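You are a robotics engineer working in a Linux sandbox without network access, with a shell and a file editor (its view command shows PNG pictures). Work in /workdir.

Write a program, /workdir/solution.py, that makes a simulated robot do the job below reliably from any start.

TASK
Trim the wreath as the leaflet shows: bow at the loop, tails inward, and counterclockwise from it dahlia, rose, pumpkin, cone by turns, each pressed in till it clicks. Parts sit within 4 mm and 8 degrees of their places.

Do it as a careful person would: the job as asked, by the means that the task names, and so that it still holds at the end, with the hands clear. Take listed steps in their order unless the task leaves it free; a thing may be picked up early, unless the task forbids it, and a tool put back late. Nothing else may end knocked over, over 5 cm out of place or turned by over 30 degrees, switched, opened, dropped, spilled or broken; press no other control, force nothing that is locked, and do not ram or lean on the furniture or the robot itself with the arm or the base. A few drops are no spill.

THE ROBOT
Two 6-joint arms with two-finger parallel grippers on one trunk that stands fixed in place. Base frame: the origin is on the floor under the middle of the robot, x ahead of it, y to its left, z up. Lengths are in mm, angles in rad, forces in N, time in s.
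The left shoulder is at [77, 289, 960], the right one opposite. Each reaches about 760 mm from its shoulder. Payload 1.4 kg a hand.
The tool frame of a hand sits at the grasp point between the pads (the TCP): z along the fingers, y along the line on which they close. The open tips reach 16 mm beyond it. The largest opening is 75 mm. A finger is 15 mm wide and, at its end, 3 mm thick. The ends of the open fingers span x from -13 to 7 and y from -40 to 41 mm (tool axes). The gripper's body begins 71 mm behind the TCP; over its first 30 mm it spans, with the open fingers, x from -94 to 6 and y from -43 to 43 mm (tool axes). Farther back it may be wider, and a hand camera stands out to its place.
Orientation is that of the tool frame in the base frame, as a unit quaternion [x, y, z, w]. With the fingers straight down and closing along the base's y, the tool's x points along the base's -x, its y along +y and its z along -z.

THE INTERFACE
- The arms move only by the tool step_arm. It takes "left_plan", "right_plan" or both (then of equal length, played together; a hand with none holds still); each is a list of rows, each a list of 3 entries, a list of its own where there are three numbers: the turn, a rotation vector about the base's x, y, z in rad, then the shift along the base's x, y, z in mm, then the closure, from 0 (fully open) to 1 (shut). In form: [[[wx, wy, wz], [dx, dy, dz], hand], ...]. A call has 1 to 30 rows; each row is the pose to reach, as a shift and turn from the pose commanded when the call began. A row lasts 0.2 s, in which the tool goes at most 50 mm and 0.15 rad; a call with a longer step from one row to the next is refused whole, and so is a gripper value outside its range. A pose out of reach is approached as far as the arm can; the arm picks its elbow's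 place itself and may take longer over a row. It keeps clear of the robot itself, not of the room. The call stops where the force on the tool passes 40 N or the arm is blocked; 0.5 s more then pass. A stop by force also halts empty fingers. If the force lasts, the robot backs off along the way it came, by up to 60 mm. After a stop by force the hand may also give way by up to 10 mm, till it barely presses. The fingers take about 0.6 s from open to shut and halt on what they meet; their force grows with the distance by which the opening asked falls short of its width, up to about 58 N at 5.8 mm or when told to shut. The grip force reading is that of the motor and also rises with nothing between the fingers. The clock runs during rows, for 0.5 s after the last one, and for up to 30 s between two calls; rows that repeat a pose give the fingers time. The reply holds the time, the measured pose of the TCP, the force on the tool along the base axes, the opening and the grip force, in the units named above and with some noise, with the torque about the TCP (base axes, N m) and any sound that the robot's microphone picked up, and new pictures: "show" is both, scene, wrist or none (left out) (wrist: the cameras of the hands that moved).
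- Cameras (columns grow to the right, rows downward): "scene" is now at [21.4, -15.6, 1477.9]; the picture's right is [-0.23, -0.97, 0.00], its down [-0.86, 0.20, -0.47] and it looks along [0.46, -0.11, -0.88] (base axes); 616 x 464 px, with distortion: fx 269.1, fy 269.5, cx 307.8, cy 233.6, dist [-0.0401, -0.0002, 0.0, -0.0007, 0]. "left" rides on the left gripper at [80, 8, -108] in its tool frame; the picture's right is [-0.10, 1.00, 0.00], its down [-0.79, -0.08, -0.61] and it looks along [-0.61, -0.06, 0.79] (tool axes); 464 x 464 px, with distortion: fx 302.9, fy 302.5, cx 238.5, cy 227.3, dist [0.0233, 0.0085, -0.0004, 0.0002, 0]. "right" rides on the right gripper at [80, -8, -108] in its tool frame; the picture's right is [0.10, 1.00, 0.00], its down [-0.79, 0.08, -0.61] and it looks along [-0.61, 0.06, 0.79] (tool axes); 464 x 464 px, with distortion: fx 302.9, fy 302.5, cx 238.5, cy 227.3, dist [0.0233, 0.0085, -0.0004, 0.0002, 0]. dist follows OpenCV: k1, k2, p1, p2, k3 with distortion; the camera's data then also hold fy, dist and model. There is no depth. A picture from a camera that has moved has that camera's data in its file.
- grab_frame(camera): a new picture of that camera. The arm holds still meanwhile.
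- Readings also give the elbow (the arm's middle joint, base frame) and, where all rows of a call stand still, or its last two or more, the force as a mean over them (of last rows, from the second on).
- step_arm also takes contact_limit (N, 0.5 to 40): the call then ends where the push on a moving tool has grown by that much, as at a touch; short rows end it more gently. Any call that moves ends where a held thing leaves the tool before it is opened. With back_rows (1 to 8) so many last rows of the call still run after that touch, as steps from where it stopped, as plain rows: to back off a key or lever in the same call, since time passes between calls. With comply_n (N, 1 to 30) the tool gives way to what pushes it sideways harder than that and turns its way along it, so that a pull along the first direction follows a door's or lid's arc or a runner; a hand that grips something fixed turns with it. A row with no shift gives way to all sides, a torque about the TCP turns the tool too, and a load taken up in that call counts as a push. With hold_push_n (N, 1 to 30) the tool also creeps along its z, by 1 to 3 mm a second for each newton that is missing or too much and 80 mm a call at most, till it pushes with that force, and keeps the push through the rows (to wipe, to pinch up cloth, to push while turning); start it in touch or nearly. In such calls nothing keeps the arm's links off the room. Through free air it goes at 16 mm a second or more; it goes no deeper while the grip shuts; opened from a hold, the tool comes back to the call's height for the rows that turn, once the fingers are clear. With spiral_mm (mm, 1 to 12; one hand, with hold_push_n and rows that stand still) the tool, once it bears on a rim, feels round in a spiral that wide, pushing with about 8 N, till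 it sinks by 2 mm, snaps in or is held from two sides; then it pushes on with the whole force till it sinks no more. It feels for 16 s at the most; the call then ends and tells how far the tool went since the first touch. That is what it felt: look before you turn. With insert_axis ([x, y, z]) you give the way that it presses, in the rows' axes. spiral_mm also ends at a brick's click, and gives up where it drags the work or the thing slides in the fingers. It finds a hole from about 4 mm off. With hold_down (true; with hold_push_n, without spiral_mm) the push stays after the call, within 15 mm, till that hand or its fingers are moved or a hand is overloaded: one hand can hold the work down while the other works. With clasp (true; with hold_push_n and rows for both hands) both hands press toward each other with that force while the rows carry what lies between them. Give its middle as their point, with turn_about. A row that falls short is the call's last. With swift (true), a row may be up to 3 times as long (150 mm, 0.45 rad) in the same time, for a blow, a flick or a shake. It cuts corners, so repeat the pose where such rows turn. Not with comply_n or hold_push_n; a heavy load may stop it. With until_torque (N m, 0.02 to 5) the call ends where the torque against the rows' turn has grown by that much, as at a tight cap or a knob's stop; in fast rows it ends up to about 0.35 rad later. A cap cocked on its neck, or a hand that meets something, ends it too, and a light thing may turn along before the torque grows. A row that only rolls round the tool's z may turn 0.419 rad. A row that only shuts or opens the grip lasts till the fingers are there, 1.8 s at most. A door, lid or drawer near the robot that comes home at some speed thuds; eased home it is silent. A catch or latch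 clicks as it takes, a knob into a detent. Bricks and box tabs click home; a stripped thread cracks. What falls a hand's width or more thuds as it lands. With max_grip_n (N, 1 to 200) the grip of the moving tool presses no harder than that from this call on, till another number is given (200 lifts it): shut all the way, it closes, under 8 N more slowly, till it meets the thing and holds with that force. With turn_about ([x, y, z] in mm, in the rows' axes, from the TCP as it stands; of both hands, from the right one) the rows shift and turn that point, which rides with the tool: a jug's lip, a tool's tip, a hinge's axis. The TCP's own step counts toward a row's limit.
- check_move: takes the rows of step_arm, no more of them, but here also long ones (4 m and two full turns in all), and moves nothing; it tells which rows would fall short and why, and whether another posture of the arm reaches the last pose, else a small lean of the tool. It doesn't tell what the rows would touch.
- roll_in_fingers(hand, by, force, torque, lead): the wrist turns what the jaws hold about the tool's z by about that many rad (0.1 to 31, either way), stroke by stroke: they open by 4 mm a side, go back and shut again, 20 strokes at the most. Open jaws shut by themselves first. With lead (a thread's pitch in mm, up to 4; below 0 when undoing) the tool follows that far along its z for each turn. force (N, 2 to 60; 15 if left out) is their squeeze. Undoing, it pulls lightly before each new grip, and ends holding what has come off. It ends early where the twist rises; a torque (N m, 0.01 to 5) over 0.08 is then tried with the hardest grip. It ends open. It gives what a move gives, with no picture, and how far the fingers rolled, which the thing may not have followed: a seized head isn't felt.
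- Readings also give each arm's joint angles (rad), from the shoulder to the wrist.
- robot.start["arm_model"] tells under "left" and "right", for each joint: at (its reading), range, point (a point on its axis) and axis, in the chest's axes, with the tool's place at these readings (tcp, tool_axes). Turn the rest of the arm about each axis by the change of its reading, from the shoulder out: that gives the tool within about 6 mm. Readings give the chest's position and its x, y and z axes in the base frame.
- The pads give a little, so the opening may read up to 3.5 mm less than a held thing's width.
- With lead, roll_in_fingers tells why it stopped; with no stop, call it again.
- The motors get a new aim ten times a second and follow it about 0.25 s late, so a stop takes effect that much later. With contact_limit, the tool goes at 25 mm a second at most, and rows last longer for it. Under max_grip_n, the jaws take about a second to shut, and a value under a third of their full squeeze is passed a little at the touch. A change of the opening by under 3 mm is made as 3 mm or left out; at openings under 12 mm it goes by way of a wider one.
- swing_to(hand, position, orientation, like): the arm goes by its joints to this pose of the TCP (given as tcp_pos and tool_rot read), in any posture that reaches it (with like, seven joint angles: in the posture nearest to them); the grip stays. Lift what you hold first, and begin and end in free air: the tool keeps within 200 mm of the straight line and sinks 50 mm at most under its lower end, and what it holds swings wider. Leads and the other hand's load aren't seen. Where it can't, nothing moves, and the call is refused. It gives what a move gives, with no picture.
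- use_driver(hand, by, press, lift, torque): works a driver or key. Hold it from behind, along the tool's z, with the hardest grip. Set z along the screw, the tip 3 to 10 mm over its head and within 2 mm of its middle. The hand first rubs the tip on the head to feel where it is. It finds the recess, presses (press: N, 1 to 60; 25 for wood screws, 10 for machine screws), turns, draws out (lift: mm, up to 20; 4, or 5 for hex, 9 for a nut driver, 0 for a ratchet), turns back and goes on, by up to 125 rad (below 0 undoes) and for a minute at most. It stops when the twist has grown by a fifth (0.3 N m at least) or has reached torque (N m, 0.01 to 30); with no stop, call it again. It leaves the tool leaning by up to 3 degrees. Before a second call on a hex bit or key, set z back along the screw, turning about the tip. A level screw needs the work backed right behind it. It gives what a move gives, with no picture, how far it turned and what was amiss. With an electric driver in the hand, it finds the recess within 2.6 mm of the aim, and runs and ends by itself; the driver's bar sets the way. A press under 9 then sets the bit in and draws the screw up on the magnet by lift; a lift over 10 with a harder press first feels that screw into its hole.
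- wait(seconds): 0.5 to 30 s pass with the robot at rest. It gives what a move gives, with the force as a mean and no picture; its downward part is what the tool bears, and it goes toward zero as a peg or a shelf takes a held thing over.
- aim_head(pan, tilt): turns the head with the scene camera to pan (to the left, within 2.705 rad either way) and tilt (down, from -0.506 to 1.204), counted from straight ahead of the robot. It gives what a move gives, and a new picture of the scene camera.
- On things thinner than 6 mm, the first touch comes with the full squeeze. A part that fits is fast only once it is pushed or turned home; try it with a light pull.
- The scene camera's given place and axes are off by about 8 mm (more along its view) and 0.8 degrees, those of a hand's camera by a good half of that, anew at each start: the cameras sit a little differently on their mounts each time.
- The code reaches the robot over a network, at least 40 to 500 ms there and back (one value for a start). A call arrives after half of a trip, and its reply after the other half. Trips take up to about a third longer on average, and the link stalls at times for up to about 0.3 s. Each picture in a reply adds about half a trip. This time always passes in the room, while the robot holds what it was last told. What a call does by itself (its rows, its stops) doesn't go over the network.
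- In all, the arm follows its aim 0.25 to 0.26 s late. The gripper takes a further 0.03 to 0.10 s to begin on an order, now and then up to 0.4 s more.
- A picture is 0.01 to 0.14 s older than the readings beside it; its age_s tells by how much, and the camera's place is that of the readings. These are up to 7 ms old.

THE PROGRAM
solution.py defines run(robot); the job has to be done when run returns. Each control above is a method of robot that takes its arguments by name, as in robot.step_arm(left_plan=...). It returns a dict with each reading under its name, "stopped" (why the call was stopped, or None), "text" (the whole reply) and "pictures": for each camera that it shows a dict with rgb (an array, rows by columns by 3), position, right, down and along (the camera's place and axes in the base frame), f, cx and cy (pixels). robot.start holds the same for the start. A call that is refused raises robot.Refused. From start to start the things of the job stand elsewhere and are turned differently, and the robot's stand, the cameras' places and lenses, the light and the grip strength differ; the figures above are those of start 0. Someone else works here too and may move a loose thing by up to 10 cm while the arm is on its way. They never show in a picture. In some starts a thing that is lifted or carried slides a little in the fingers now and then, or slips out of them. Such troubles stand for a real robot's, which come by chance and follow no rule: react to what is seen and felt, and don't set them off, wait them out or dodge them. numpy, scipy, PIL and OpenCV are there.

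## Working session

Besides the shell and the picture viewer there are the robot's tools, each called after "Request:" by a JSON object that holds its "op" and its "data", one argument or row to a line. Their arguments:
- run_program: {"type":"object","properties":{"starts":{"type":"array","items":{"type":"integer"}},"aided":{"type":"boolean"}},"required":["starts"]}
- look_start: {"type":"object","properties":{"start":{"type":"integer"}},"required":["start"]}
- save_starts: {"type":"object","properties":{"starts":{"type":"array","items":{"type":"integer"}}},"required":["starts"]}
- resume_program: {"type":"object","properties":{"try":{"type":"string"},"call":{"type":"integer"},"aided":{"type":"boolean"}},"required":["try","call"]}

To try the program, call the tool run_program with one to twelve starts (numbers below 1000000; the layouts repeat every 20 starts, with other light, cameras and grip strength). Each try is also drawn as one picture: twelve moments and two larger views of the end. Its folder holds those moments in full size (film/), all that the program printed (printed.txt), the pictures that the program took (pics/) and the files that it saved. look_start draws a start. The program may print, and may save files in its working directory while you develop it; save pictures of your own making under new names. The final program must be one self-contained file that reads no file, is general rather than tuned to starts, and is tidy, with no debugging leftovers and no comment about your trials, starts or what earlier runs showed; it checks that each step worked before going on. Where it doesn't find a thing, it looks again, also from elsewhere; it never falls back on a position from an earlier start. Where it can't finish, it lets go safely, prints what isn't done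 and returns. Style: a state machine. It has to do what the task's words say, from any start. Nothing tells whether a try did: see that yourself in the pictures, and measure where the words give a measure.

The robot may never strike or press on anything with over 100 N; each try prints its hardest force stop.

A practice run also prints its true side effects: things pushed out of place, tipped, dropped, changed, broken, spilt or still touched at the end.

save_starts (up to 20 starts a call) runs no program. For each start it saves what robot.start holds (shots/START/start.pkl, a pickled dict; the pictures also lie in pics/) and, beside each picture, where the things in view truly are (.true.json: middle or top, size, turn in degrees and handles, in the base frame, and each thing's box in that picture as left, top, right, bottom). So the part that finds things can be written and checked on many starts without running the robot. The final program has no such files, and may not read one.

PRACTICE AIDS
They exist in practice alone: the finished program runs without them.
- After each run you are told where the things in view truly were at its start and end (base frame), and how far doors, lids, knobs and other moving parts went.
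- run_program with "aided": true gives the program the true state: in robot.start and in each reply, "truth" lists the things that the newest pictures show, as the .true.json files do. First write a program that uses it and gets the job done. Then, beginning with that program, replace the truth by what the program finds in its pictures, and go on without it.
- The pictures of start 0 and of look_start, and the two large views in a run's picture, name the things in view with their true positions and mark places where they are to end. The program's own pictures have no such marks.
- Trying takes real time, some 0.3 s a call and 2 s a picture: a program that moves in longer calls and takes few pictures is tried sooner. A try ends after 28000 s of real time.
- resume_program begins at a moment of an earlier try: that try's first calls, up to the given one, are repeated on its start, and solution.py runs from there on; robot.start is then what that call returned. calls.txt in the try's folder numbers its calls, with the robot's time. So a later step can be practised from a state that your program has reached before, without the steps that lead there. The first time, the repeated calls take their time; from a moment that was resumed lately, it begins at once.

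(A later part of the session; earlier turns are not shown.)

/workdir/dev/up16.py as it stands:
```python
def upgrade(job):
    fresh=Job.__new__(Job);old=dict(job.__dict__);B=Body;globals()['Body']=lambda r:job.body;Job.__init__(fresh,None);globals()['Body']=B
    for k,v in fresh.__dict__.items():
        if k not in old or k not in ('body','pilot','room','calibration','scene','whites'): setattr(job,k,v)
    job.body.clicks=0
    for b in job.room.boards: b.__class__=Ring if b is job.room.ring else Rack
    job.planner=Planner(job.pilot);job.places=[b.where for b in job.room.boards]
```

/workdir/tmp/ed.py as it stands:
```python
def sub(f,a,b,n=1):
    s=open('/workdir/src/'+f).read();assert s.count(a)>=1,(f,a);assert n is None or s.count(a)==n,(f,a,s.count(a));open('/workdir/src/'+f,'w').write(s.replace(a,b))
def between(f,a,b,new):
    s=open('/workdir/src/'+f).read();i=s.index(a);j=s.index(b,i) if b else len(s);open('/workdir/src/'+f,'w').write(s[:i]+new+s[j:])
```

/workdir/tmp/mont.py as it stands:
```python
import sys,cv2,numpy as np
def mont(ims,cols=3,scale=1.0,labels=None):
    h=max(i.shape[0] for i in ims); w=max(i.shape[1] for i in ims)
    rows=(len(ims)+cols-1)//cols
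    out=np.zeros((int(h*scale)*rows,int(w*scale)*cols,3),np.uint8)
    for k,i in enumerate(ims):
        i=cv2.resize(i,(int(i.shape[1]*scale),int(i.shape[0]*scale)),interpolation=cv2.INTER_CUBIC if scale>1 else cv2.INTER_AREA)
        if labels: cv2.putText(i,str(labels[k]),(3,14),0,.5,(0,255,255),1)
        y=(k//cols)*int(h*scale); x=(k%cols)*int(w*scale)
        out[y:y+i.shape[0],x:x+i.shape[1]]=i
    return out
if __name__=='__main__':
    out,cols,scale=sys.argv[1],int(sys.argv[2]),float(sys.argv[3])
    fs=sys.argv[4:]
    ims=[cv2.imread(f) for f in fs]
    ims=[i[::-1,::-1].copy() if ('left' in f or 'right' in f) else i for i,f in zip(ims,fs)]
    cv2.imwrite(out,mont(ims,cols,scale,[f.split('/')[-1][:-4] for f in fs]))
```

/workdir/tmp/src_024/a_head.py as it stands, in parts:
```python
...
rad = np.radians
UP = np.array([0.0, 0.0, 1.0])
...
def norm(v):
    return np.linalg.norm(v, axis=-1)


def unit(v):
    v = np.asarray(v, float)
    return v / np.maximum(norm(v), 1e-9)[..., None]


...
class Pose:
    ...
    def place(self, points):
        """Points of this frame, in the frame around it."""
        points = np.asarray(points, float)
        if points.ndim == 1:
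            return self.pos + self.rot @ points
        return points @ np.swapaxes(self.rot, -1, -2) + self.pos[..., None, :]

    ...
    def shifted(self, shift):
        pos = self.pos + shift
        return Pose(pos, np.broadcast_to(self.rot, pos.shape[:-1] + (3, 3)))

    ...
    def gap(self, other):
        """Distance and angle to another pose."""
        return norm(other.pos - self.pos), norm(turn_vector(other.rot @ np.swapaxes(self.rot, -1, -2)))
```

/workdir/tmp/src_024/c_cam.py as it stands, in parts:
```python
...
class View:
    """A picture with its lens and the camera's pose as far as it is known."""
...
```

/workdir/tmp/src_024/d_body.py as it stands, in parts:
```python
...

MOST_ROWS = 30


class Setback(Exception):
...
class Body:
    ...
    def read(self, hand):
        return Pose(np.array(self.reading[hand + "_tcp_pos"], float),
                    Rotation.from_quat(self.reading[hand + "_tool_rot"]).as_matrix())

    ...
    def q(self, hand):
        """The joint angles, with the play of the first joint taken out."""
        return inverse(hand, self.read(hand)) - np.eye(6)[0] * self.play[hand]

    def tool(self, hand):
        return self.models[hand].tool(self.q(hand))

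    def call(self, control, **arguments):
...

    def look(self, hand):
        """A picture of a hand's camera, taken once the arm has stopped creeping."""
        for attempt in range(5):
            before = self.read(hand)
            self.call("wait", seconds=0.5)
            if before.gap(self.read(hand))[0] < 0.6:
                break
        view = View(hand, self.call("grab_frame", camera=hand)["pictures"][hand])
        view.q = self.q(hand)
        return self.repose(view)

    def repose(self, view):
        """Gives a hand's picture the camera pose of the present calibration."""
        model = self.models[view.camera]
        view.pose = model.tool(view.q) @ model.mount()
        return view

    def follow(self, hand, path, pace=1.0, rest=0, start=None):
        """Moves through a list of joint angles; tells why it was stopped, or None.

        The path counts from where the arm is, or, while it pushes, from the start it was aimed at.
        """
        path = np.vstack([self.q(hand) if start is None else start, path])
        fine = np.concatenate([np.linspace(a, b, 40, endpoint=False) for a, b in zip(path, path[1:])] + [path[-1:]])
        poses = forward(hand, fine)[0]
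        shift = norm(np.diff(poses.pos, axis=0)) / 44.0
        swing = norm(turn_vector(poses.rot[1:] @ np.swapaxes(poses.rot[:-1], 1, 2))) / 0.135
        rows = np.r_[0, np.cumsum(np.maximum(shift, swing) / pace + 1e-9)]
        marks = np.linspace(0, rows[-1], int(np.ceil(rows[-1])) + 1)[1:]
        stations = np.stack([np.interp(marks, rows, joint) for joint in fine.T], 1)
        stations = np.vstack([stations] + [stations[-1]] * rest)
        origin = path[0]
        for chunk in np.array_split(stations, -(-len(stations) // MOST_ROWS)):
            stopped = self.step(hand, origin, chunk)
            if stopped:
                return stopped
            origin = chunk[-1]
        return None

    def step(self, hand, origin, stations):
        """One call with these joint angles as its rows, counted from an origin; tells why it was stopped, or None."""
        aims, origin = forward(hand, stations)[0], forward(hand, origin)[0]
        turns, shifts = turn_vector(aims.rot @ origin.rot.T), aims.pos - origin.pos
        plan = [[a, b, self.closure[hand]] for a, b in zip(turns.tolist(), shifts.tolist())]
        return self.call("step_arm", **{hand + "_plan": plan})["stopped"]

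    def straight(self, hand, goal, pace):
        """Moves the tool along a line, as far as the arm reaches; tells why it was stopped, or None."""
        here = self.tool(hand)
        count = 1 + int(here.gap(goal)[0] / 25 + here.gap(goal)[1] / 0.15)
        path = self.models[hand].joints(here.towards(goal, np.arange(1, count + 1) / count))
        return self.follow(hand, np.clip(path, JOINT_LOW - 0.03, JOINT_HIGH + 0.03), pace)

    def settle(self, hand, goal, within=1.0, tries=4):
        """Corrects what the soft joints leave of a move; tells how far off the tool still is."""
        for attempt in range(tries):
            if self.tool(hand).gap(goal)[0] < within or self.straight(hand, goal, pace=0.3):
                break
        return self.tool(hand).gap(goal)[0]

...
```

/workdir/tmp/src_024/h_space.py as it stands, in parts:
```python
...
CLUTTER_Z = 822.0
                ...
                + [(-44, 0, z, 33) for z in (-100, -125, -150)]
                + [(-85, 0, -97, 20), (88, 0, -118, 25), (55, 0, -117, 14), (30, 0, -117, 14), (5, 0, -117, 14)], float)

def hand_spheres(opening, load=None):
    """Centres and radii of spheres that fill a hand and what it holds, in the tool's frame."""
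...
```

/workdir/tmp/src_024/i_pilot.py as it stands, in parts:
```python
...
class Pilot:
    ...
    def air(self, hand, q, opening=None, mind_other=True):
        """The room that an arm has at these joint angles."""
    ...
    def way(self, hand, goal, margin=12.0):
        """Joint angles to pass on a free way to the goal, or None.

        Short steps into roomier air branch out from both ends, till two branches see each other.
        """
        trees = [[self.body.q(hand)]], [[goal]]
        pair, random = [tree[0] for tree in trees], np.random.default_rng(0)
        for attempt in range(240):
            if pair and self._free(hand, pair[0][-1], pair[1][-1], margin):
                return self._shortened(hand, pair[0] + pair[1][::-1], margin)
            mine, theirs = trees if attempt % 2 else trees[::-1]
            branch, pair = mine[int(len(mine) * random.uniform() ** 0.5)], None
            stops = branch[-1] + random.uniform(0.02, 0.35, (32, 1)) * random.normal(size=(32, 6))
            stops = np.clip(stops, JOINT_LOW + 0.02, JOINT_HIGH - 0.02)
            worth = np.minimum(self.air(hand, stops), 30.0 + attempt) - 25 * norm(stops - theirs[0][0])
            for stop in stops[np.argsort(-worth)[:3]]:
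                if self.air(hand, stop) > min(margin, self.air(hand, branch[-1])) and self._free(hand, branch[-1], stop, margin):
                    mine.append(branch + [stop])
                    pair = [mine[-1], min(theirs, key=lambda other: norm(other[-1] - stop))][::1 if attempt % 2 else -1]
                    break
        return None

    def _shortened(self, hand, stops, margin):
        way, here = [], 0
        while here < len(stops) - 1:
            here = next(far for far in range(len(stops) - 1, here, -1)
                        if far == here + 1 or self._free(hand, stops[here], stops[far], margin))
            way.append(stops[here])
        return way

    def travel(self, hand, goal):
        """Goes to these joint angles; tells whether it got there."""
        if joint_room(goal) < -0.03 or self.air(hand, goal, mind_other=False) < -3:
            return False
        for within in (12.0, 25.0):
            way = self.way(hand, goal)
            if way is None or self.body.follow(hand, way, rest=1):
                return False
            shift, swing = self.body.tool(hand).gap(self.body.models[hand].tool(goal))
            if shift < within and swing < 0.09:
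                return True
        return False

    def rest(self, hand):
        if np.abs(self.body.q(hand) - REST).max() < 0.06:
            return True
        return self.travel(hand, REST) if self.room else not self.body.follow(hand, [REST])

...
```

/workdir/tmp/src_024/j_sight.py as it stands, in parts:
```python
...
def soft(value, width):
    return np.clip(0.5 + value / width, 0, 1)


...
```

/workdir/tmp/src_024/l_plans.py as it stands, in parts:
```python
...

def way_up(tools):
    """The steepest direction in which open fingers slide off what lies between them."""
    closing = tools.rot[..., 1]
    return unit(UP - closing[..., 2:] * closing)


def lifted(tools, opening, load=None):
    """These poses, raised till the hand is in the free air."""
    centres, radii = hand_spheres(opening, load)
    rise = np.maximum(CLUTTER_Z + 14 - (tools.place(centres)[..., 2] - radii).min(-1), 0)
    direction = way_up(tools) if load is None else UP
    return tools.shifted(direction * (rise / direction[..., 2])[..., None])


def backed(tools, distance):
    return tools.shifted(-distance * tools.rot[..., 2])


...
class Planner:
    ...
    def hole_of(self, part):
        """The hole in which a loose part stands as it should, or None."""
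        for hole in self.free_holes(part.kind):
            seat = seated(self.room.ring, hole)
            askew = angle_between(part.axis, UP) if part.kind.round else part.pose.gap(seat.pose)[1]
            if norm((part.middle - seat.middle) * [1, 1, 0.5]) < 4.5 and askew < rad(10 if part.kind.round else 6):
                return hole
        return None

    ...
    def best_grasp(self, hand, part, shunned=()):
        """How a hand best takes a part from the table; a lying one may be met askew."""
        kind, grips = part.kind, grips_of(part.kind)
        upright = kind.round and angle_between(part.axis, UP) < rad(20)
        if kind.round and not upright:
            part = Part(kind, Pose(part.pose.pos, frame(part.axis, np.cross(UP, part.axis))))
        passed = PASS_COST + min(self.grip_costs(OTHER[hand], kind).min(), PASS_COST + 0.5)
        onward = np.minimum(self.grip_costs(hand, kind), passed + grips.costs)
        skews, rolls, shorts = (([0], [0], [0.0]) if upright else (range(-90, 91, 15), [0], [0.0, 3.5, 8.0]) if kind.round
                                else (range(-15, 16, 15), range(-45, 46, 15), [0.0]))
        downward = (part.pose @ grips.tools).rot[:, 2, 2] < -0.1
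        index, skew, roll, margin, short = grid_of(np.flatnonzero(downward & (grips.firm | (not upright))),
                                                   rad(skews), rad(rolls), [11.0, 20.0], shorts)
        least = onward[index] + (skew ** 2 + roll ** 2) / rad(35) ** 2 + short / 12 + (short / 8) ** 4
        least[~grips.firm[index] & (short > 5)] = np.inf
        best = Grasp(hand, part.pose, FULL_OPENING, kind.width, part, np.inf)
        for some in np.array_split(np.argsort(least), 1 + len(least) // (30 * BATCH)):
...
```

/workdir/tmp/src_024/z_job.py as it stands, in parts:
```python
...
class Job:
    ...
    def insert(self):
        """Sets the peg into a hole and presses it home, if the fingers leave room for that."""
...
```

```bash
cd /workdir; cat src/j_sight*; cat dev/build.py dev/tail.py
```

```text
# ---------------------------------------------------------------- seeing parts

def soft(value, width):
    return np.clip(0.5 + value / width, 0, 1)


def crinkle(light, plain, sigma):
    """How much the brightness varies on a small scale, among the plain pixels alone."""
    def mean(image, width):
        return blur(image * plain, width) / (blur(plain, width) + 1e-3)
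    return mean(np.abs(mean(light, sigma / 3) - mean(light, sigma)), sigma)


def colour_maps(image):
    """How surely each pixel has each of the parts' colours; one half where the dark hands may hide it."""
    red, green, blue = np.moveaxis(blur(image, 0.7), 2, 0)
    total = red + green + blue + 0.06
    hue = (green - blue) / np.maximum(red - blue, 0.02)
    strength = (red - blue) / (red + 0.02)
    chroma = (np.maximum.reduce([red, green, blue]) - np.minimum.reduce([red, green, blue])) / total
    warm = np.minimum(soft(hue - 0.16, 0.1), soft(0.6 - hue, 0.1))
    grey = np.minimum(soft(0.07 - chroma, 0.04), soft(green - 0.3, 0.1))
    petals = crinkle(np.log(image.mean(2) + 0.02), cv2.erode(np.float32(grey > 0.5), disc(1)), 3.0)
    maps = {"green": soft((green - np.maximum(red, blue)) / total - 0.025, 0.04),
            "red": soft((red - green - 3 * np.maximum(green - blue, 0)) / total - 0.07, 0.08),
            "orange": np.minimum.reduce([warm, soft(strength - 0.54, 0.12), soft(red - 0.4, 0.1)]),
            "brown": np.minimum.reduce([warm, soft(strength - 0.2, 0.12), soft(0.44 - red, 0.16)]),
            "pale": grey * (0.2 + 0.8 * soft(petals - 0.024, 0.02))}
    for name in ("brown", "pale"):
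        maps[name] = cv2.morphologyEx(maps[name], cv2.MORPH_CLOSE, disc(2))
    hidden = 0.5 * np.minimum(soft(0.06 - chroma, 0.03), soft(0.36 - green, 0.12))
    return {name: np.maximum(sure, hidden).astype(np.float32) for name, sure in maps.items()}


def hand_mask(view, tool, opening):
    """Where a hand at this pose covers the picture."""
    finger = np.array([(x, opening / 2 + y, z) for z, low, high, thick in FINGER_SECTIONS
                       for x in (low, high) for y in (0, thick)])
    palm = np.array(list(itertools.product([-94.0, 8.0], [-43.0, 43.0], [-88.0, -60.0])))
    mask = np.zeros(view.rgb.shape[:2], np.uint8)
    for corners in (finger, finger * [1, -1, 1], palm):
        cv2.fillConvexPoly(mask, cv2.convexHull(view.project(tool.place(corners)).astype(np.int32)), 1)
    return cv2.dilate(mask, disc(3)) > 0


class Sight:
    """A view's colours, with the camera's pose in the frame in which a part is sought and how far off that may be."""

    def __init__(self, view, white, hands=(), frame=None, doubt=0.5):
        self.view, self.doubt = view, doubt
        self.camera = view.pose if frame is None else frame.inverse() @ view.pose
        self.image = view.rgb.astype(np.float32) / np.float32(white)
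        self.maps = colour_maps(self.image)
        for tool, opening in hands:
            covered = hand_mask(view, tool, opening)
            self.maps["brown"][covered] = self.maps["pale"][covered] = 0.5

    def project(self, points):
        return self.view.pixels((points - self.camera.pos) @ self.camera.rot)

    def scale(self, point):
        """Pixels for a millimetre at this point."""
        return self.view.focal[0] / max(norm(point - self.camera.pos), 30.0)


def outline(part, sight):
    """Points on the visible edges of a part's pieces, with their normals in the picture and their pieces."""
    pieces, scale = part.kind.pieces, sight.scale(part.middle)
    corners = [part.pose.place(piece.corners) for piece in pieces]
    corners = [c[cv2.convexHull(sight.project(c).astype(np.float32), returnPoints=False)[:, 0]] for c in corners]
    hulls = [sight.project(c) for c in corners]
    sides = [unit(np.roll(hull, -1, 0) - hull) @ [[0, -1], [1, 0]] for hull in hulls]
    found = []
    for i, piece in enumerate(pieces):
        loop = np.vstack([corners[i], corners[i][:1]])
        run = np.r_[0, np.cumsum(norm(np.diff(sight.project(loop), axis=0)))]
        marks = np.arange(0, run[-1], scale * (0.8 + piece.rough))
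        points = np.stack([np.interp(marks, run, column) for column in loop.T], 1)
        normals = sides[i][np.searchsorted(run, marks, "right") - 1]
        beside = sight.project(points) + 1.2 * scale * normals
        sightline = points[:, None] + unit(sight.camera.pos - points)[:, None] * np.arange(3.0, 60, 3)[:, None]
        shown = part.distance(sightline).min(1) > -1.3
        for j, other in enumerate(pieces):
            if j != i and other.colour == piece.colour:
                shown &= ((beside[:, None] - hulls[j]) * sides[j]).sum(-1).max(1) > 0
        found.append((points[shown], normals[shown], np.full(shown.sum(), i)))
    return [np.concatenate(column) for column in zip(*found)]


def find_edges(part, sight, reach):
    """For a part's outline: how far out each true edge lies (in mm) and how clear it is."""
    points, normals, index = outline(part, sight)
    offsets, clear = np.zeros(len(points)), np.zeros(len(points))
    for i, piece in enumerate(part.kind.pieces):
        mine = index == i
        if not mine.any():
            continue
        start, outwards = sight.project(points[mine])[:, None], normals[mine][:, None] * sight.scale(part.middle)
        side = int(4 * (2.6 + piece.rough / 2))
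        count = int(4 * (reach + 0.5 + 1.5 * piece.rough)) + side
        steps = np.arange(-count, count + 1) / 4
        profiles = sample(sight.maps[piece.colour], start + outwards * steps[:, None], 0.5)
        kernel = np.sin(np.pi * np.arange(-side, side + 1) / side)
        change = np.lib.stride_tricks.sliding_window_view(profiles, len(kernel), 1) @ (-2 * kernel / np.abs(kernel).sum())
        best = (change - 0.15 * np.abs(steps[side:-side] / steps[-side])).argmax(1)
        found = steps[side + best]
        clear[mine] = soft(change[np.arange(len(best)), best] - 0.58, 0.16) * (best > 0) * (best < change.shape[1] - 1)
        if piece.rough < 1:
            colours = sample(sight.image, start + outwards * (found[:, None] + np.linspace(-2.4, 2.4, 17))[..., None])
            inner, outer = colours[:, :3].mean(1, keepdims=True), colours[:, -3:].mean(1, keepdims=True)
            contrast = ((inner - outer) ** 2).sum(-1)
            shares = np.clip(((colours[:, 3:-3] - outer) * (inner - outer)).sum(-1) / (contrast + 1e-6), 0, 1)
            found = found + (contrast[:, 0] > 0.02) * 0.3 * (shares - 0.5).sum(1)
        offsets[mine] = found
    return points, normals, index, offsets, clear


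def likeness(part, sight, floor=-np.inf):
    """The area of a part's picture that has the due colours, less the area that hasn't: of its head and its stem."""
    labels = np.zeros(sight.image.shape[:2], np.uint8)
    pieces = part.kind.pieces
    for piece in pieces if part.pose.local(sight.camera.pos)[2] > 23 else pieces[::-1]:
        corners = np.maximum(part.pose.place(piece.corners), [-np.inf, -np.inf, floor])
        hull = cv2.convexHull(np.int32(8 * sight.project(corners)))
        cv2.fillConvexPoly(labels, hull, 2 if piece.colour == "green" else 1, shift=3)
    return np.array([(2 * sight.maps[colour][labels == label] - 1).sum() for label, colour
                     in ((1, part.kind.colour), (2, "green"))]) / sight.scale(part.middle) ** 2


@dataclass
class Fit:
    """A part fitted to pictures: the covariance of its turn and shift, and how much of its head and stem was seen."""
    part: Part
    cover: np.ndarray
    head: float
    stem: float

    @property
    def tilt_doubt(self):
        across = self.part.pose.rot[:, :2 if self.part.kind.round else 3]
        return np.sqrt(np.linalg.eigvalsh(across.T @ self.cover[:3, :3] @ across)[-1])

    @property
    def place_doubt(self):
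        return np.sqrt(np.linalg.eigvalsh(self.cover[3:, 3:])[-1])


def spread(angle, shift):
    return np.diag(np.r_[np.broadcast_to(angle, 3), np.broadcast_to(shift, 3)] ** 2)


def fit_part(guess, cover, sights, reaches=(5.0, 4.0, 3.0, 2.0, 1.5, 1.0, 1.0)):
    """Moves a part from a guess, which may be off by this covariance, till its edges lie on those in the pictures."""
    size = 6 + 3 * len(sights)
    prior = np.diag(np.r_[np.zeros(6), np.repeat([sight.doubt ** -2 for sight in sights], 3)])
    prior[:6, :6] = np.linalg.inv(cover)
    roughs = np.array([piece.rough for piece in guess.kind.pieces])
    state, part = np.zeros(size), guess
    for reach in reaches:
        normal, pull, seen = prior.copy(), -prior @ state, []
        for n, sight in enumerate(sights):
            own = slice(6 + 3 * n, 9 + 3 * n)
            moved = part.nudged(np.r_[np.zeros(3), state[own]])
            points, normals, index, offsets, clear = find_edges(moved, sight, reach)
            shifts = sight.project(points[:, None] + np.eye(3)) - sight.project(points)[:, None]
            outwards = (shifts * normals[:, None]).sum(-1) / sight.scale(part.middle)
            slopes = np.zeros((len(points), size))
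            slopes[:, :3], slopes[:, 3:6], slopes[:, own] = np.cross(points - moved.middle, outwards), outwards, outwards
            noise = np.hypot(roughs[index], 0.5 / sight.scale(part.middle))
            agree = clear / (1 + (offsets / (1.5 * noise + 0.5 * (reach - 1))) ** 2)
            weight = agree / (2 * noise + 0.5 * (reach - 1)) ** 2
            normal += slopes.T @ (slopes * weight[:, None])
            pull += slopes.T @ (offsets * weight)
            seen.append((agree, index))
        step = np.linalg.solve(normal, pull)
        state, part = state + step, part.nudged(step[:6])
    agree, index = (np.concatenate(column) for column in zip(*seen))
    head = index >= len(roughs) - len(guess.kind.head)
    return Fit(part, np.linalg.inv(normal)[:6, :6], agree[head].sum() / max(head.sum(), 1), agree[index < 2].sum())


def seen_in_hand(held, sight):
    """Where the hand's own camera sees the tip and the middle of a held part, in millimetres across its view."""
    part = fit_part(held, spread(0.06, 4.0), [sight]).part
    return sight.project([part.pose.pos, part.middle]) / sight.scale(held.middle)


def postures(kind):
    """Axes in which a part may lie."""
    if kind.round:
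        share, yaw = np.linspace(1, -1, 260), 2.4 * np.arange(260)
        return axis_turn(2, yaw) @ axis_turn(1, np.arccos(share))
    yaw, pitch, roll = grid_of(rad(np.arange(0, 360, 12)), rad([-26, -8, 8, 30]), rad([-32, -12, 0, 12, 32, 180]))
    return axis_turn(2, yaw) @ axis_turn(1, pitch) @ axis_turn(0, roll)


def probes(kind):
    """Points about a part's middle that are to show its colour (positive weight), not to show it, or to be green."""
    points = np.random.default_rng(1).uniform(kind.corners.min(0) - 12, kind.corners.max(0) + 12, (4000, 3))
    depth = kind.distance(points)
    inside = points[(depth < (-2 if kind.round else 0.5)) & (points[:, 2] > 24)][:36]
    outside = points[(depth > 5) & (depth < 9) & (points[:, 2] > 20)][:24]
    stem = np.outer([2.0, 7.0, 12.0, 17.0, 20.0], UP)
    return [(0, 1.0, inside), (0, -0.6, outside), (1, 0.5 if kind.round else 0.1, stem)]


def seek_part(kind, sights, centre, reach, sockets=None, expected=None):
    """The best fit of a part whose middle is within a reach of the centre, however it lies, and its likeness.

    With sockets, the holes that it may stand in, it is sought on the table and is upright in case of doubt.
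    An expected part, too, wins in case of doubt.
    """
    cell, rim = 3.0, 21
    count = np.ceil(np.broadcast_to(reach, 3) / cell).astype(int)
    cells = centre + cell * np.stack(np.meshgrid(*[np.arange(-n - rim, n + rim + 1) for n in count], indexing="ij"), -1)
    votes = np.ones((2,) + cells.shape[:3], np.float32)
    for sight in sights:
        head, green = (blur(sight.maps[name], 1.2 * sight.scale(centre)) for name in (kind.colour, "green"))
        both = np.dstack([head, np.maximum(np.minimum(1.4 * green, 1), 0.4 * head)])
        votes = np.minimum(votes, np.moveaxis(sample(both, sight.project(cells), 0.5), -1, 0))
    rots, cells = postures(kind), cells[rim:-rim, rim:-rim, rim:-rim]
    scores = np.zeros((len(rots), *cells.shape[:3]), np.float32)
    for layer, weight, points in probes(kind):
        shifts = rim + np.round((points - kind.waist * UP) @ np.swapaxes(rots, 1, 2) / cell).astype(int).clip(-rim, rim)
        windows = np.lib.stride_tricks.sliding_window_view(votes[layer] * np.float32(weight / len(points)), cells.shape[:3])
        for shift in np.swapaxes(shifts, 0, 1):
            scores += windows[tuple(shift.T)]
    if sockets is not None:
        above = cells[0, 0, :, 2] + ((kind.corners - kind.waist * UP) @ rots[:, 2].T).min(0)[:, None] - TABLE_Z
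        scores -= (0.03 * np.maximum(-3 - above, 0) + 0.004 * np.maximum(above - 7, 0))[:, None, None]
    flat = scores.reshape(len(rots), -1)
    best, places, found = flat.max(1), cells.reshape(-1, 3)[flat.argmax(1)], []

    def worth(part, floor=-np.inf):
        return np.mean([likeness(part, sight, floor) for sight in sights], 0) @ [1.0, 2.0]

    def consider(guess, cover, floor=-np.inf, favour=1.0):
        fit = fit_part(guess, cover, sights)
        if favour == 1 and sockets is not None and kind.round and angle_between(fit.part.axis, UP) < rad(35):
            return
        score = worth(fit.part, floor)
        found.append((score + (favour - 1) * abs(score) + 4 * fit.stem, fit))

    if expected is not None:
        consider(expected, spread(0.15, 4.0), favour=1.05)
    if sockets is not None and kind.round:
        nearest = sockets[norm(sockets - places[0]).argmin()]
        if norm((nearest - places[0])[:2]) < 10:
            consider(Part(kind, Pose(nearest - RACK_DEPTH * UP, rots[0])), spread(0.004, [1.5, 1.5, 0.5]), BOARD_Z, 1.2)
        else:
            consider(Part(kind, Pose(lift(places[0, :2], TABLE_Z), rots[0])), spread(0.004, [6.0, 6.0, 0.7]), favour=1.15)
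    guesses = []
    for attempt in range(4 if kind.round else 40):
        i = best.argmax()
        guesses.append(Part(kind, Pose(places[i] - kind.waist * rots[i, :, 2], rots[i])))
        alike = angle_between(rots[..., 2], rots[i, :, 2]) < 0.4
        best[alike & (kind.round | (angle_between(rots[..., 0], rots[i, :, 0]) < 0.4))] = -np.inf
    for guess in guesses[:2] + sorted(guesses[2:], key=worth)[-4:]:
        consider(guess, spread(0.25, 6.0))
    score, fit = max(found, key=lambda pair: pair[0])
    return fit, score
"""build.py final | dev [RUN CALL [STATE]] [file.py ...]"""
import glob,sys,re
s='\n\n'.join(open(f).read() for f in sorted(glob.glob('/workdir/src/*.py')))
a=sys.argv[1:]
if a[0]=='final': s=''.join(l for l in s.splitlines(True) if not l.rstrip().endswith('#dev'))
else:
    s+='\n\n'+open('/workdir/dev/tail.py').read()
    r=[x for x in a[1:] if not x.endswith('.py')]
    if r: s+='\nRESUME=%r\n'%((r[0],int(r[1]),*r[2:]),)
    for x in a[1:]:
        if x.endswith('.py'): s+='\n\n'+open(x).read()
compile(s,'solution','exec');open('/workdir/solution.py','w').write(s)
import resource,sys,pickle,os,time,traceback,io
np.set_printoptions(precision=1,suppress=True,linewidth=200)
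class Logged:
    def __init__(s,robot):
        s.robot=robot;s.start=robot.start;s.Refused=robot.Refused;s.n=0;s.f=open('dev.txt','w');s.p=open('log.pk','wb');s.keep('start',{},robot.start);s.clock=0;s.truth=robot.start.get('truth')
    def keep(s,name,k,r):
        r=dict(r);r['pictures']={c:{**p,'rgb':cv2.imencode('.png',np.ascontiguousarray(p['rgb']))[1]} for c,p in (r.get('pictures') or {}).items()}
        pickle.dump((name,k,r),s.p);s.p.flush()
    def say(s,*a): print(*a,file=s.f,flush=True)
    def __getattr__(s,name):
        def f(**k):
            r=getattr(s.robot,name)(**k);s.n+=1;s.keep(name,k,r);s.clock=r.get('clock',s.clock);s.truth=r.get('truth',s.truth)
            extra=[l for l in r['text'].split('\n') if l and not l.startswith(('left_','right_','chest','head','clock','stops so','right joints','left joints'))]
            h=None if name!='step_arm' else 'left' if 'left_plan' in k else 'right'
            if h: s.say('   #%d'%(s.n+OFFSET),h[0],{a:b for a,b in k.items() if 'plan' not in a} or '',len(k[h+'_plan']),np.array(k[h+'_plan'][-1][1]),'->',np.array(r[h+'_tcp_pos']),'F',np.array(r[h+'_wrist_force']),'w',r[h+'_width'],r[h+'_grasp_force'],'t',r.get('clock'),extra or '')
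            else: s.say('   #%d'%(s.n+OFFSET),name,k)
            return r
        return f
def note(*a): LOG.say(*[('%.2f'%x if isinstance(x,float) else x) for x in a])
def checkpoint(job,state):
    if os.path.exists('/workdir/STOP') or os.path.exists('STOP'): raise KeyboardInterrupt
    note('==',state.__name__,'#%d'%(LOG.n+OFFSET),'t',LOG.clock,'cpu %.0f'%time.process_time(),'mb',resource.getrusage(0).ru_maxrss>>10,time.strftime('%H:%M:%S'))
    if state.__name__ in KEEP:
        robot,job.body.robot=job.body.robot,None;job.body.reading.pop('pictures',None)
        class P(pickle.Pickler):
            def persistent_id(s,o): return o.name if isinstance(o,Kind) else 'class '+o.__name__ if isinstance(o,type) and globals().get(o.__name__) is o and o.__module__==Job.__module__ else None
        P(open('state%d.pk'%(LOG.n+OFFSET),'wb')).dump((job,state.__name__));job.body.robot=robot
def restore(path):
    class U(pickle.Unpickler):
        def persistent_load(s,i): return globals()[i[6:]] if i.startswith('class ') else next(k for k in KINDS if k.name==i)
    return U(open(path,'rb')).load()
KEEP=('choose','examine','pick','inspect','hand_over','insert','press_home')
RESUME=None;OFFSET=0;EXPERIMENT=None
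def run(robot):
    global LOG,OFFSET
    LOG=Logged(robot)
    try:
        if RESUME:
            OFFSET=RESUME[1];job,state=restore('/workdir/runs/%s/state%d.pk'%RESUME[:2]);job.body.robot=LOG
            fresh=Job.__new__(Job);fresh.body=job.body
            if len(RESUME)>2: state=RESUME[2]
            if 'upgrade' in globals(): upgrade(job)
        else: job,state=Job(LOG),'survey'
        if EXPERIMENT: EXPERIMENT(job)
        else: job.run(getattr(job,state))
    except KeyboardInterrupt: print('dev stop')
    except Exception:
        LOG.say(traceback.format_exc());print('CRASH',traceback.format_exc()[-600:])
def _pickler(f):
    class P(pickle.Pickler):
        def persistent_id(s,o): return o.name if isinstance(o,Kind) else 'class '+o.__name__ if isinstance(o,type) and globals().get(o.__name__) is o and o.__module__==Job.__module__ else None
    return P(f)
_look,_sight,_seek=Body.look,Sight.__init__,seek_part
def _look2(s,hand):
    v=_look(s,hand);v.call=LOG.n;return v
def _sight2(s,view,*a,**k):
    _sight(s,view,*a,**k);s.args=(view,a,k)
def overlay(part,sights,size=200,span=62):
    ims=[]
    for s in sights:
        c=s.project(part.middle-6*part.axis);k=size/(2*span*s.scale(part.middle)/1.2);sg=1 if s.view.camera=='scene' else -1
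        M=np.array([[sg*k,0,size/2-sg*k*c[0]],[0,sg*k,size/2-sg*k*c[1]]])
        im=cv2.warpAffine((255*np.clip(s.image[...,::-1]/1.3,0,1)**.7).astype(np.uint8),M,(size,size),flags=cv2.INTER_CUBIC)
        try:
            for p in s.project(outline(part,s)[0])@M[:,:2].T+M[:,2]: cv2.circle(im,(int(p[0]*8),int(p[1]*8)),5,(255,255,0),-1,cv2.LINE_AA,3)
        except Exception: pass
        ims.append(im)
    return np.hstack(ims)
def truth_near(kind,point):
    T=[t for t in LOG.truth or [] if kind.name in t['name']]
    t=min(T,key=lambda t:norm(np.array(t['centre'])-point),default=None)
    return t and (t['centre'],t['tilt'],t['yaw'])
def seek_part(kind,sights,*a,**k):
    fit,score=_seek(kind,sights,*a,**k)
    if isinstance(LOG,Logged):
        import copy
        os.makedirs('fits',exist_ok=True);name='fits/%04d_%d'%(LOG.n+OFFSET,len([f for f in os.listdir('fits') if f.startswith('%04d'%(LOG.n+OFFSET)) and f.endswith('pk')]));S=[]
        for s in sights: v=copy.copy(s.args[0]);v.rgb=None;S.append((v,*s.args[1:]))
        _pickler(open(name+'.pk','wb')).dump((kind,S,a,k,fit,score,LOG.truth));cv2.imwrite(name+'.png',overlay(fit.part,sights))
    return fit,score
Body.look,Sight.__init__=_look2,_sight2
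```

```bash
cd /workdir; cat tmp/ed.py; cat tmp/r2.py; cat dev/S.py | head -60; grep -h -A3 "^SET " runs/024_start*/dev.txt | grep -v "#" | head -5; for s in runs/024_start*; do grep -E "^(==|SET|SETBACK)" $s/dev.txt | awk '/^SET /{f=1;n=0;next} f&&/^==/{n++; if(n==2){print $2; f=0}}' ; done | sort | uniq -c
```

```text
def sub(f,a,b,n=1):
    s=open('/workdir/src/'+f).read();assert s.count(a)>=1,(f,a);assert n is None or s.count(a)==n,(f,a,s.count(a));open('/workdir/src/'+f,'w').write(s.replace(a,b))
def between(f,a,b,new):
    s=open('/workdir/src/'+f).read();i=s.index(a);j=s.index(b,i) if b else len(s);open('/workdir/src/'+f,'w').write(s[:i]+new+s[j:])
import sys,glob,re;sys.path.insert(0,'/workdir/dev')
from S import *
for run,c in (('024_start4',157),('024_start16',78),('024_start9',int(sys.argv[1]))):
    job=state_of(run,c);P=job.planner;hand=job.hand;part=job.part;kind=part.kind;model=job.body.models[hand]
    print(run,kind.name,part.middle,part.pose.pos,'r',norm(part.middle[:2]-arm_base(hand)[:2]),'base shift',model.errors[6:9],np.degrees(model.errors[:6]))
    az=outward(hand,part.middle)
    for lean in (45,50,55,60,65,70):
      for depth in (max(5.,38-kind.waist),13):
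        rot=leaning(az,rad(lean));t=Pose(part.pose.place(kind.waist*UP)-depth*rot[:,2],rot)
        out=[]
        for h in (0,100):
            q=model.joints(t.shifted(h*UP));c,r=arm_spheres(model,q,60.)
            out+=['elbow %.2f room %.2f'%(q[2]-ELBOW_STRAIGHT,joint_room(q)),'tab %.0f'%(table_distance(P.room,c)-r).min(),'room %.0f'%(room_distance(P.room,c)-r).min(),'parts %.0f'%(parts_distance(P.loose,c)-r).min()]
        print('  ',lean,depth,*out)
import sys,glob,pickle,time,os
sys.path.insert(0,'/workdir/tmp')
for _f in sorted(glob.glob('/workdir/src/*.py'))+['/workdir/dev/tail.py']: exec(compile(open(_f).read(),_f,'exec'))
np.set_printoptions(precision=2,suppress=True,linewidth=170)
from mont import mont
class _Q:
    n=0;clock=0;truth=None
    def say(s,*a): print(*a)
LOG=_Q()
def read_pose(r,h): return Pose(np.array(r[h+'_tcp_pos'],float),Rotation.from_quat(r[h+'_tool_rot']).as_matrix())
def models_of(start): return {h:ArmModel(h,read_pose(start,h).inverse()@given_pose(start['pictures'][h])) for h in HANDS}
def true_ring(start):
    t=[t for t in start['truth'] if 'ring' in t['name']][0];a=rad(t['yaw']+90)
    return Ring(np.array([t['centre'][0]-21*np.cos(a),t['centre'][1]-21*np.sin(a),a]))
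def read_log(run,want=None):
    "list of (name,args,reply); pictures decoded for the calls in want (all if None). Index = call number less the resume offset"
    L=[];f=open('/workdir/runs/%s/log.pk'%run,'rb')
    while True:
        try: n,k,r=pickle.load(f)
        except Exception: return L
        if want is None or len(L) in want:
            for p in r['pictures'].values(): p['rgb']=cv2.imdecode(p['rgb'],1)
        else: r['pictures']={}
        L.append((n,k,r))
def offset_of(run):
    import re;m=re.search(r"^RESUME=\('[^']*', (\d+)",open('/workdir/runs/%s/solution.py'%run).read(),re.M);return int(m.group(1)) if m else 0
def state_of(run,call=None):
    cs=sorted(int(f.split('state')[-1][:-3]) for f in glob.glob('/workdir/runs/%s/state*.pk'%run))
    c=cs[0] if call is None else max(x for x in cs if x<=call)
    return restore('/workdir/runs/%s/state%d.pk'%(run,c))[0]
def log_views(L,models):
    play={h:0. for h in HANDS};prev=L[0][2];out=[]
    for i,(n,k,r) in enumerate(L):
        r={**prev,'pictures':{},**r}
        for h in HANDS:
            dq=inverse(h,read_pose(r,h))[0]-inverse(h,read_pose(prev,h))[0];play[h]=np.clip(play[h]+dq,-ArmModel.BASE_PLAY,ArmModel.BASE_PLAY)
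        prev=r
        for c,p in r.get('pictures',{}).items():
            if n=='grab_frame' and c!=k['camera']:continue
            v=View(c,p);v.call=i;v.r=r;v.qs={h:inverse(h,read_pose(r,h))-np.eye(6)[0]*play[h] for h in HANDS}
            if c in HANDS:
                v.q=inverse(c,v.pose@models[c].given_mount.inverse());v.q[0]-=play[c];v.opening=r[c+'_width']
            out.append(v)
    return out
def repose(v,models):
    if v.camera in HANDS: m=models[v.camera];v.tool=m.tool(v.q);v.pose=v.tool@m.mount()
def up(v): return (v.rgb[::-1,::-1,::-1] if v.camera!='scene' else v.rgb[...,::-1]).copy()
def true_things(L):
    T=[]
    for n,k,r in L:
        for t in r.get('truth') or []:
            if ('pick' in t['name'] or 'bow' in t['name']) and not any(u['name']==t['name'] and norm(np.array(u['centre'])-t['centre'])<10 for u in T): T.append(t)
    return T
_logs={}
def load_fit(path):
    kind,S,a,k,fit,score,truth=restore(path);run=path.split('runs/')[1].split('/')[0]
    if run not in _logs:
        _logs.clear();f=open('/workdir/runs/%s/log.pk'%run,'rb');_logs[run]=[]
        try:
            while True: _logs[run].append(pickle.load(f)[2]['pictures'])
SET 7 pecks 1 room 9.79 tip [ -3.7  -5.1 -13.4]
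--
SET 8 pecks 1 room 10.84 tip [  0.5   5.  -15.1]
--
SET 5 pecks 1 room 6.01 tip [ -1.5  -1.3 -13.6]
      5 pick
     15 press_home
      1 recover
```

```bash
cd /workdir; for s in runs/024_start*; do grep -E "^(==|SET|SETBACK|EXAMINE|DONE|SILENT)" $s/dev.txt | awk -v s=$s '/^SET /{f=1;n=0;print s, $0;next} f&&/^(EXAMINE|SETBACK)/{print "     ",$0} f&&/^==/{n++; if(n==2){print "     ->",$2,$3; f=0}}' ; done | cut -c1-190
```

```text
runs/024_start0 SET 7 pecks 1 room 9.79 tip [ -3.7  -5.1 -13.4]
      EXAMINE pumpkin right [279.5  -6.9 780.4] tilt 0.03 score 1578.86 head 0.88 stem 0.00 true ([282.0, -13.0, 775.0], 0, -120.0)
     -> pick #624
runs/024_start0 SET 8 pecks 1 room 10.84 tip [  0.5   5.  -15.1]
      EXAMINE cone left [200.  179.7 756. ] tilt 90.22 score -967.09 head 0.00 stem 0.00 true ([555.0, 51.0, 784.0], 6, -151.0)
      SETBACK no cone is where one seemed to be 
     -> recover #1460
runs/024_start11 SET 5 pecks 1 room 6.01 tip [ -1.5  -1.3 -13.6]
      EXAMINE dahlia left [348.2 208.9 775.7] tilt 0.01 score 598.63 head 0.48 stem 16.42 true ([358.0, 201.0, 767.0], 0, -120.0)
     -> press_home #230
runs/024_start11 SET 0 pecks 1 room 1.19 tip [  1.9  -0.2 -13.6]
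      EXAMINE bow right [524.7  76.6 777.8] tilt 0.39 score 3487.08 head 0.69 stem 1.23 true None
     -> press_home #1049
runs/024_start16 SET 15 pecks 1 room 9.45 tip [10.9  5.7 -5.5]
      EXAMINE pumpkin right [615.8 -45.4 791.6] tilt 89.28 score 1127.89 head 0.43 stem 7.51 true ([611.0, -41.0, 788.0], 0, 176.0)
     -> pick #835
runs/024_start16 SET 15 pecks 1 room -0.43 tip [-0.2  0.2 -3.6]
      EXAMINE pumpkin right [610.4 -52.6 781.8] tilt 0.02 score 1073.70 head 0.15 stem 7.25 true ([608.0, -50.0, 782.0], 21, 138.0)
     -> pick #905
runs/024_start16 SET 0 pecks 1 room 1.27 tip [ 0.2  2.5 -3.4]
      EXAMINE bow right [621.5  55.9 784.1] tilt 34.23 score 3638.59 head 0.57 stem 0.00 true None
     -> pick #1308
runs/024_start16 SET 0 pecks 1 room -1.56 tip [  0.2  -0.6 -11.3]
      EXAMINE bow right [640.   51.8 777.2] tilt 0.43 score 3067.31 head 0.68 stem 0.00 true None
     -> press_home #1372
runs/024_start17 SET 12 pecks 1 room 14.62 tip [  2.    3.6 -14.3]
      EXAMINE cone right [378.1 -83.8 787.9] tilt 0.03 score 2061.64 head 0.60 stem 8.98 true ([370.0, -86.0, 781.0], 0, -56.0)
     -> press_home #711
runs/024_start17 SET 0 pecks 2 room -0.81 tip [  0.1   1.1 -12.9]
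      EXAMINE bow right [553.6  21.3 777.7] tilt 0.36 score 3744.63 head 0.71 stem 0.00 true None
     -> press_home #990
runs/024_start2 SET 7 pecks 1 room 3.81 tip [ -1.4   1.7 -13.3]
      EXAMINE pumpkin right [294.2  90.4 780.7] tilt 0.05 score 1645.27 head 0.85 stem 0.00 true ([301.0, 96.0, 775.0], 0, -118.0)
     -> press_home #664
runs/024_start2 SET 0 pecks 2 room 2.83 tip [  0.5  -0.2 -13.5]
      EXAMINE bow right [537.9  -4.8 778.1] tilt 0.67 score 3728.40 head 0.69 stem 0.00 true None
     -> press_home #1038
runs/024_start4 SET 7 pecks 1 room 8.48 tip [  0.7   0.1 -13.3]
      EXAMINE pumpkin right [334.7  15.8 780.3] tilt 0.02 score 1713.21 head 0.86 stem 0.00 true ([327.0, 25.0, 775.0], 0, -176.0)
     -> press_home #819
runs/024_start4 SET 0 pecks 2 room 1.85 tip [  1.3   0.6 -13.4]
      EXAMINE bow right [594.4 -15.2 777.7] tilt 0.09 score 3288.84 head 0.66 stem 0.00 true None
     -> press_home #1137
runs/024_start5 SET 7 pecks 1 room 10.29 tip [ -1.   -1.5 -13.2]
      EXAMINE pumpkin right [329.4  75.6 780.8] tilt 0.02 score 1622.22 head 0.88 stem 0.00 true ([331.0, 86.0, 775.0], 0, -100.0)
     -> press_home #624
runs/024_start5 SET 0 pecks 1 room 0.45 tip [  0.7  -0.2 -13.1]
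      EXAMINE bow left [582.3   3.4 777.3] tilt 0.42 score 3859.02 head 0.79 stem 0.00 true None
     -> press_home #1104
runs/024_start6 SET 7 pecks 1 room 9.43 tip [ -3.2  -4.7 -13.6]
      EXAMINE pumpkin right [267.   58.8 780.4] tilt 0.02 score 1944.73 head 0.82 stem 0.00 true ([274.0, 57.0, 775.0], 0, -172.0)
     -> pick #729
runs/024_start6 SET 0 pecks 1 room 1.24 tip [  0.1  -1.  -12.7]
      EXAMINE bow left [521.4   2.7 777.7] tilt 0.34 score 4021.79 head 0.79 stem 0.33 true None
     -> press_home #1071
runs/024_start7 SET 7 pecks 1 room 9.02 tip [ -0.3  -1.2 -13.4]
      EXAMINE pumpkin right [360.1 133.4 780.3] tilt 0.03 score 1737.54 head 0.87 stem 0.00 true ([358.0, 140.0, 775.0], 0, 166.0)
     -> press_home #703
runs/024_start7 SET 0 pecks 2 room -2.06 tip [  1.1  -1.3 -11. ]
      EXAMINE bow left [613.6  65.5 777.7] tilt 0.34 score 3951.81 head 0.74 stem 0.00 true None
     -> press_home #1024
runs/024_start9 SET 0 pecks 1 room -0.37 tip [  1.4   1.  -12.6]
      EXAMINE bow right [624.5 -22.7 777.9] tilt 0.14 score 3392.84 head 0.69 stem 0.93 true None
     -> press_home #1195
```

```bash
cd /workdir; cat > tmp/e25.py <<'EOF'
import sys;sys.path.insert(0,'tmp')
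from ed import sub,between
# body: ramps, joint speed, still
between('d_body.py','    def look(self, hand):','    def repose(','''    def still(self, hand):
        """Waits till an arm has stopped swinging and creeping."""
        for attempt in range(6):
            before = self.read(hand)
            self.call("wait", seconds=0.5)
            if before.gap(self.read(hand))[0] < 0.6:
                break

    def look(self, hand):
        """A picture of a hand's camera, with the arm at rest."""
        self.still(hand)
        view = View(hand, self.call("grab_frame", camera=hand)["pictures"][hand])
        view.q = self.q(hand)
        return self.repose(view)

''')
between('d_body.py','        rows = np.r_[0, np.cumsum(np.maximum(shift','    def step(','''        bend = np.abs(np.diff(fine[:, :3], axis=0)).max(1) / 0.1
        rows = np.r_[0, np.cumsum(np.maximum.reduce([shift, swing, bend]) + 1e-9)]
        calls = int(np.ceil(rows[-1] / pace / CRUISING_ROWS))
        for number in range(calls):
            marks = np.r_[0, eased(rows[-1] / calls, pace), np.ones(rest)] + number
            stations = np.stack([np.interp(marks * rows[-1] / calls, rows, joint) for joint in fine.T], 1)
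            stopped = self.step(hand, stations[0], stations[1:])
            if stopped:
                return stopped
        return None

''')
sub('d_body.py','''MOST_ROWS = 30

''','''CRUISING_ROWS = 25


def eased(length, pace):
    """Shares of a way, as long as so many of the longest rows, for rows that start and end gently."""
    for count in itertools.count(1):
        speeds = np.minimum(0.3 * np.minimum(np.arange(count) + 1, count - np.arange(count)), pace)
        if speeds.sum() >= length:
            return np.cumsum(speeds) / speeds.sum()

''')
sub('d_body.py','''        for attempt in range(tries):
            if self.tool(hand).gap(goal)[0] < within or self.straight(hand, goal, pace=0.3):
                break
''','''        self.still(hand)
        for attempt in range(tries):
            if self.tool(hand).gap(goal)[0] < within or self.straight(hand, goal, pace=0.3):
                break
''')
sub('i_pilot.py','''            way = self.way(hand, goal)
            if way is None or self.body.follow(hand, way, rest=1):
                return False
''','''            way = self.way(hand, goal)
            if way is None or any(self.body.follow(hand, [b], start=a) for a, b in zip(way, way[1:])):
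                return False
            self.body.still(hand)
''')
sub('i_pilot.py','"""Joint angles to pass on a free way to the goal, or None.','"""The joint angles at the ends and corners of a free way to the goal, or None.')
sub('i_pilot.py','way, here = [], 0','way, here = stops[:1], 0')
# far reach
sub('h_space.py','(88, 0, -118, 25)','(88, 0, -118, 19)')
between('l_plans.py','def way_up(tools):','def backed(','''def way_up(tools):
    """The direction in which fingers slide off what lies between them: steep, and a little back if they lean far."""
    closing, along = tools.rot[..., 1], tools.rot[..., 2]
    direction = UP - 0.25 * soft(np.arccos(np.clip(-along[..., 2:], -1, 1)) - rad(48), rad(15)) * along
    return unit(direction - (direction * closing).sum(-1, keepdims=True) * closing)


def lifted(tools, opening, load=None):
    """These poses, raised till the hand is in the free air."""
    centres, radii = hand_spheres(opening, load)
    rise = np.maximum(CLUTTER_Z + 14 - (tools.place(centres)[..., 2] - radii).min(-1), 0)
    direction = way_up(tools) if load is None else UP
    return tools.shifted(direction * (rise / direction[..., 2])[..., None])


''')
sub('l_plans.py','(([0], [0], [0.0]) if upright else','(([0], [0], [0.0, 3.5, 7.0]) if upright else')
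sub('l_plans.py','if norm((part.middle - seat.middle) * [1, 1, 0.5]) < 4.5 and','if norm(part.middle - seat.middle) < 9 and')
EOF
python3 tmp/e25.py; python3 tmp/r2.py 275
```

```text
024_start4 dahlia [ 755.78 -350.27  769.02] [ 755.76 -350.27  739.02] r 697.5945330502421 base shift [  5.44 -11.23   1.48] [ 0.23  0.76  0.2  -1.15 -0.39  0.08]
   45 8.0 elbow -0.09 room -0.31 tab 19 room 26 parts 33 elbow -0.19 room -0.41 tab 106 room 41 parts 33
   45 13 elbow -0.06 room -0.28 tab 22 room 28 parts 33 elbow -0.16 room -0.38 tab 110 room 43 parts 33
   50 8.0 elbow 0.32 room 0.10 tab 6 room 45 parts 12 elbow -0.03 room -0.25 tab 97 room 48 parts 33
   50 13 elbow 0.40 room 0.18 tab 9 room 50 parts 33 elbow 0.00 room -0.22 tab 101 room 50 parts 33
   55 8.0 elbow 0.59 room 0.37 tab -8 room 56 parts 10 elbow 0.49 room 0.27 tab 89 room 73 parts 33
   55 13 elbow 0.64 room 0.42 tab -5 room 60 parts 15 elbow 0.54 room 0.32 tab 87 room 76 parts 33
   60 8.0 elbow 0.76 room 0.54 tab -17 room 61 parts 3 elbow 0.71 room 0.49 tab 79 room 81 parts 33
   60 13 elbow 0.80 room 0.58 tab -19 room 64 parts 8 elbow 0.76 room 0.54 tab 81 room 84 parts 33
   65 8.0 elbow 0.87 room 0.65 tab -16 room 63 parts -1 elbow 0.87 room 0.65 tab 66 room 84 parts 33
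   65 13 elbow 0.91 room 0.69 tab -20 room 66 parts 4 elbow 0.91 room 0.69 tab 68 room 84 parts 33
   70 8.0 elbow 0.96 room 0.74 tab -30 room 63 parts -2 elbow 0.99 room 0.77 tab 52 room 84 parts 33
   70 13 elbow 1.00 room 0.78 tab -28 room 65 parts 2 elbow 1.02 room 0.80 tab 54 room 84 parts 33
024_start16 dahlia [761.77 459.67 770.23] [761.77 459.66 740.23] r 719.7091660016175 base shift [ 2.85 -1.35 -0.55] [-0.31  0.61 -0.04 -0.62 -0.99 -0.3 ]
   45 8.0 elbow -0.29 room -0.51 tab 19 room 12 parts 17 elbow -0.40 room -0.62 tab 91 room 27 parts 33
   45 13 elbow -0.27 room -0.49 tab 22 room 15 parts 19 elbow -0.37 room -0.59 tab 95 room 29 parts 33
   50 8.0 elbow -0.15 room -0.37 tab 7 room 18 parts 8 elbow -0.23 room -0.45 tab 97 room 34 parts 33
   50 13 elbow -0.12 room -0.34 tab 10 room 20 parts 8 elbow -0.21 room -0.43 tab 101 room 37 parts 33
   55 8.0 elbow -0.02 room -0.24 tab -4 room 22 parts 7 elbow -0.08 room -0.30 tab 92 room 40 parts 33
   55 13 elbow 0.14 room -0.08 tab -4 room 31 parts 6 elbow -0.05 room -0.27 tab 95 room 43 parts 33
   60 8.0 elbow 0.42 room 0.20 tab -3 room 43 parts 12 elbow 0.33 room 0.11 tab 80 room 49 parts 33
   60 13 elbow 0.50 room 0.28 tab -4 room 47 parts 11 elbow 0.41 room 0.19 tab 83 room 51 parts 33
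   65 8.0 elbow 0.61 room 0.39 tab -15 room 49 parts 14 elbow 0.59 room 0.37 tab 67 room 51 parts 27
   65 13 elbow 0.66 room 0.44 tab -13 room 52 parts 12 elbow 0.65 room 0.43 tab 69 room 52 parts 33
   70 8.0 elbow 0.72 room 0.50 tab -28 room 48 parts 18 elbow 0.75 room 0.53 tab 54 room 53 parts 19
   70 13 elbow 0.77 room 0.55 tab -27 room 53 parts 15 elbow 0.80 room 0.58 tab 55 room 54 parts 20
024_start9 rose [759.61 219.65 775.85] [759.59 219.65 738.85] r 704.2086680083505 base shift [0.53 5.8  0.56] [ 0.03  1.12 -0.   -2.55 -0.56  2.64]
   45 5.0 elbow -0.21 room -0.43 tab 23 room 19 parts 18 elbow -0.31 room -0.53 tab 97 room 34 parts 33
   45 13 elbow -0.16 room -0.38 tab 28 room 23 parts 20 elbow -0.28 room -0.50 tab 103 room 37 parts 33
   50 5.0 elbow -0.07 room -0.29 tab 10 room 24 parts -0 elbow -0.15 room -0.37 tab 103 room 41 parts 33
   50 13 elbow -0.02 room -0.24 tab 16 room 28 parts 1 elbow -0.11 room -0.33 tab 109 room 45 parts 33
   55 5.0 elbow 0.34 room 0.12 tab -3 room 44 parts -3 elbow -0.00 room -0.22 tab 97 room 47 parts 33
   55 13 elbow 0.47 room 0.25 tab 2 room 52 parts -1 elbow 0.28 room 0.06 tab 102 room 63 parts 33
   60 5.0 elbow 0.58 room 0.36 tab -16 room 53 parts -6 elbow 0.51 room 0.29 tab 84 room 71 parts 33
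   60 13 elbow 0.67 room 0.45 tab -12 room 59 parts -3 elbow 0.60 room 0.38 tab 88 room 74 parts 33
   65 5.0 elbow 0.73 room 0.51 tab -29 room 57 parts -6 elbow 0.71 room 0.49 tab 71 room 71 parts 33
   65 13 elbow 0.81 room 0.59 tab -26 room 62 parts -5 elbow 0.78 room 0.56 tab 74 room 74 parts 33
   70 5.0 elbow 0.83 room 0.61 tab -42 room 58 parts -6 elbow 0.85 room 0.63 tab 58 room 71 parts 33
   70 13 elbow 0.90 room 0.68 tab -39 room 62 parts -4 elbow 0.91 room 0.69 tab 61 room 73 parts 33
```

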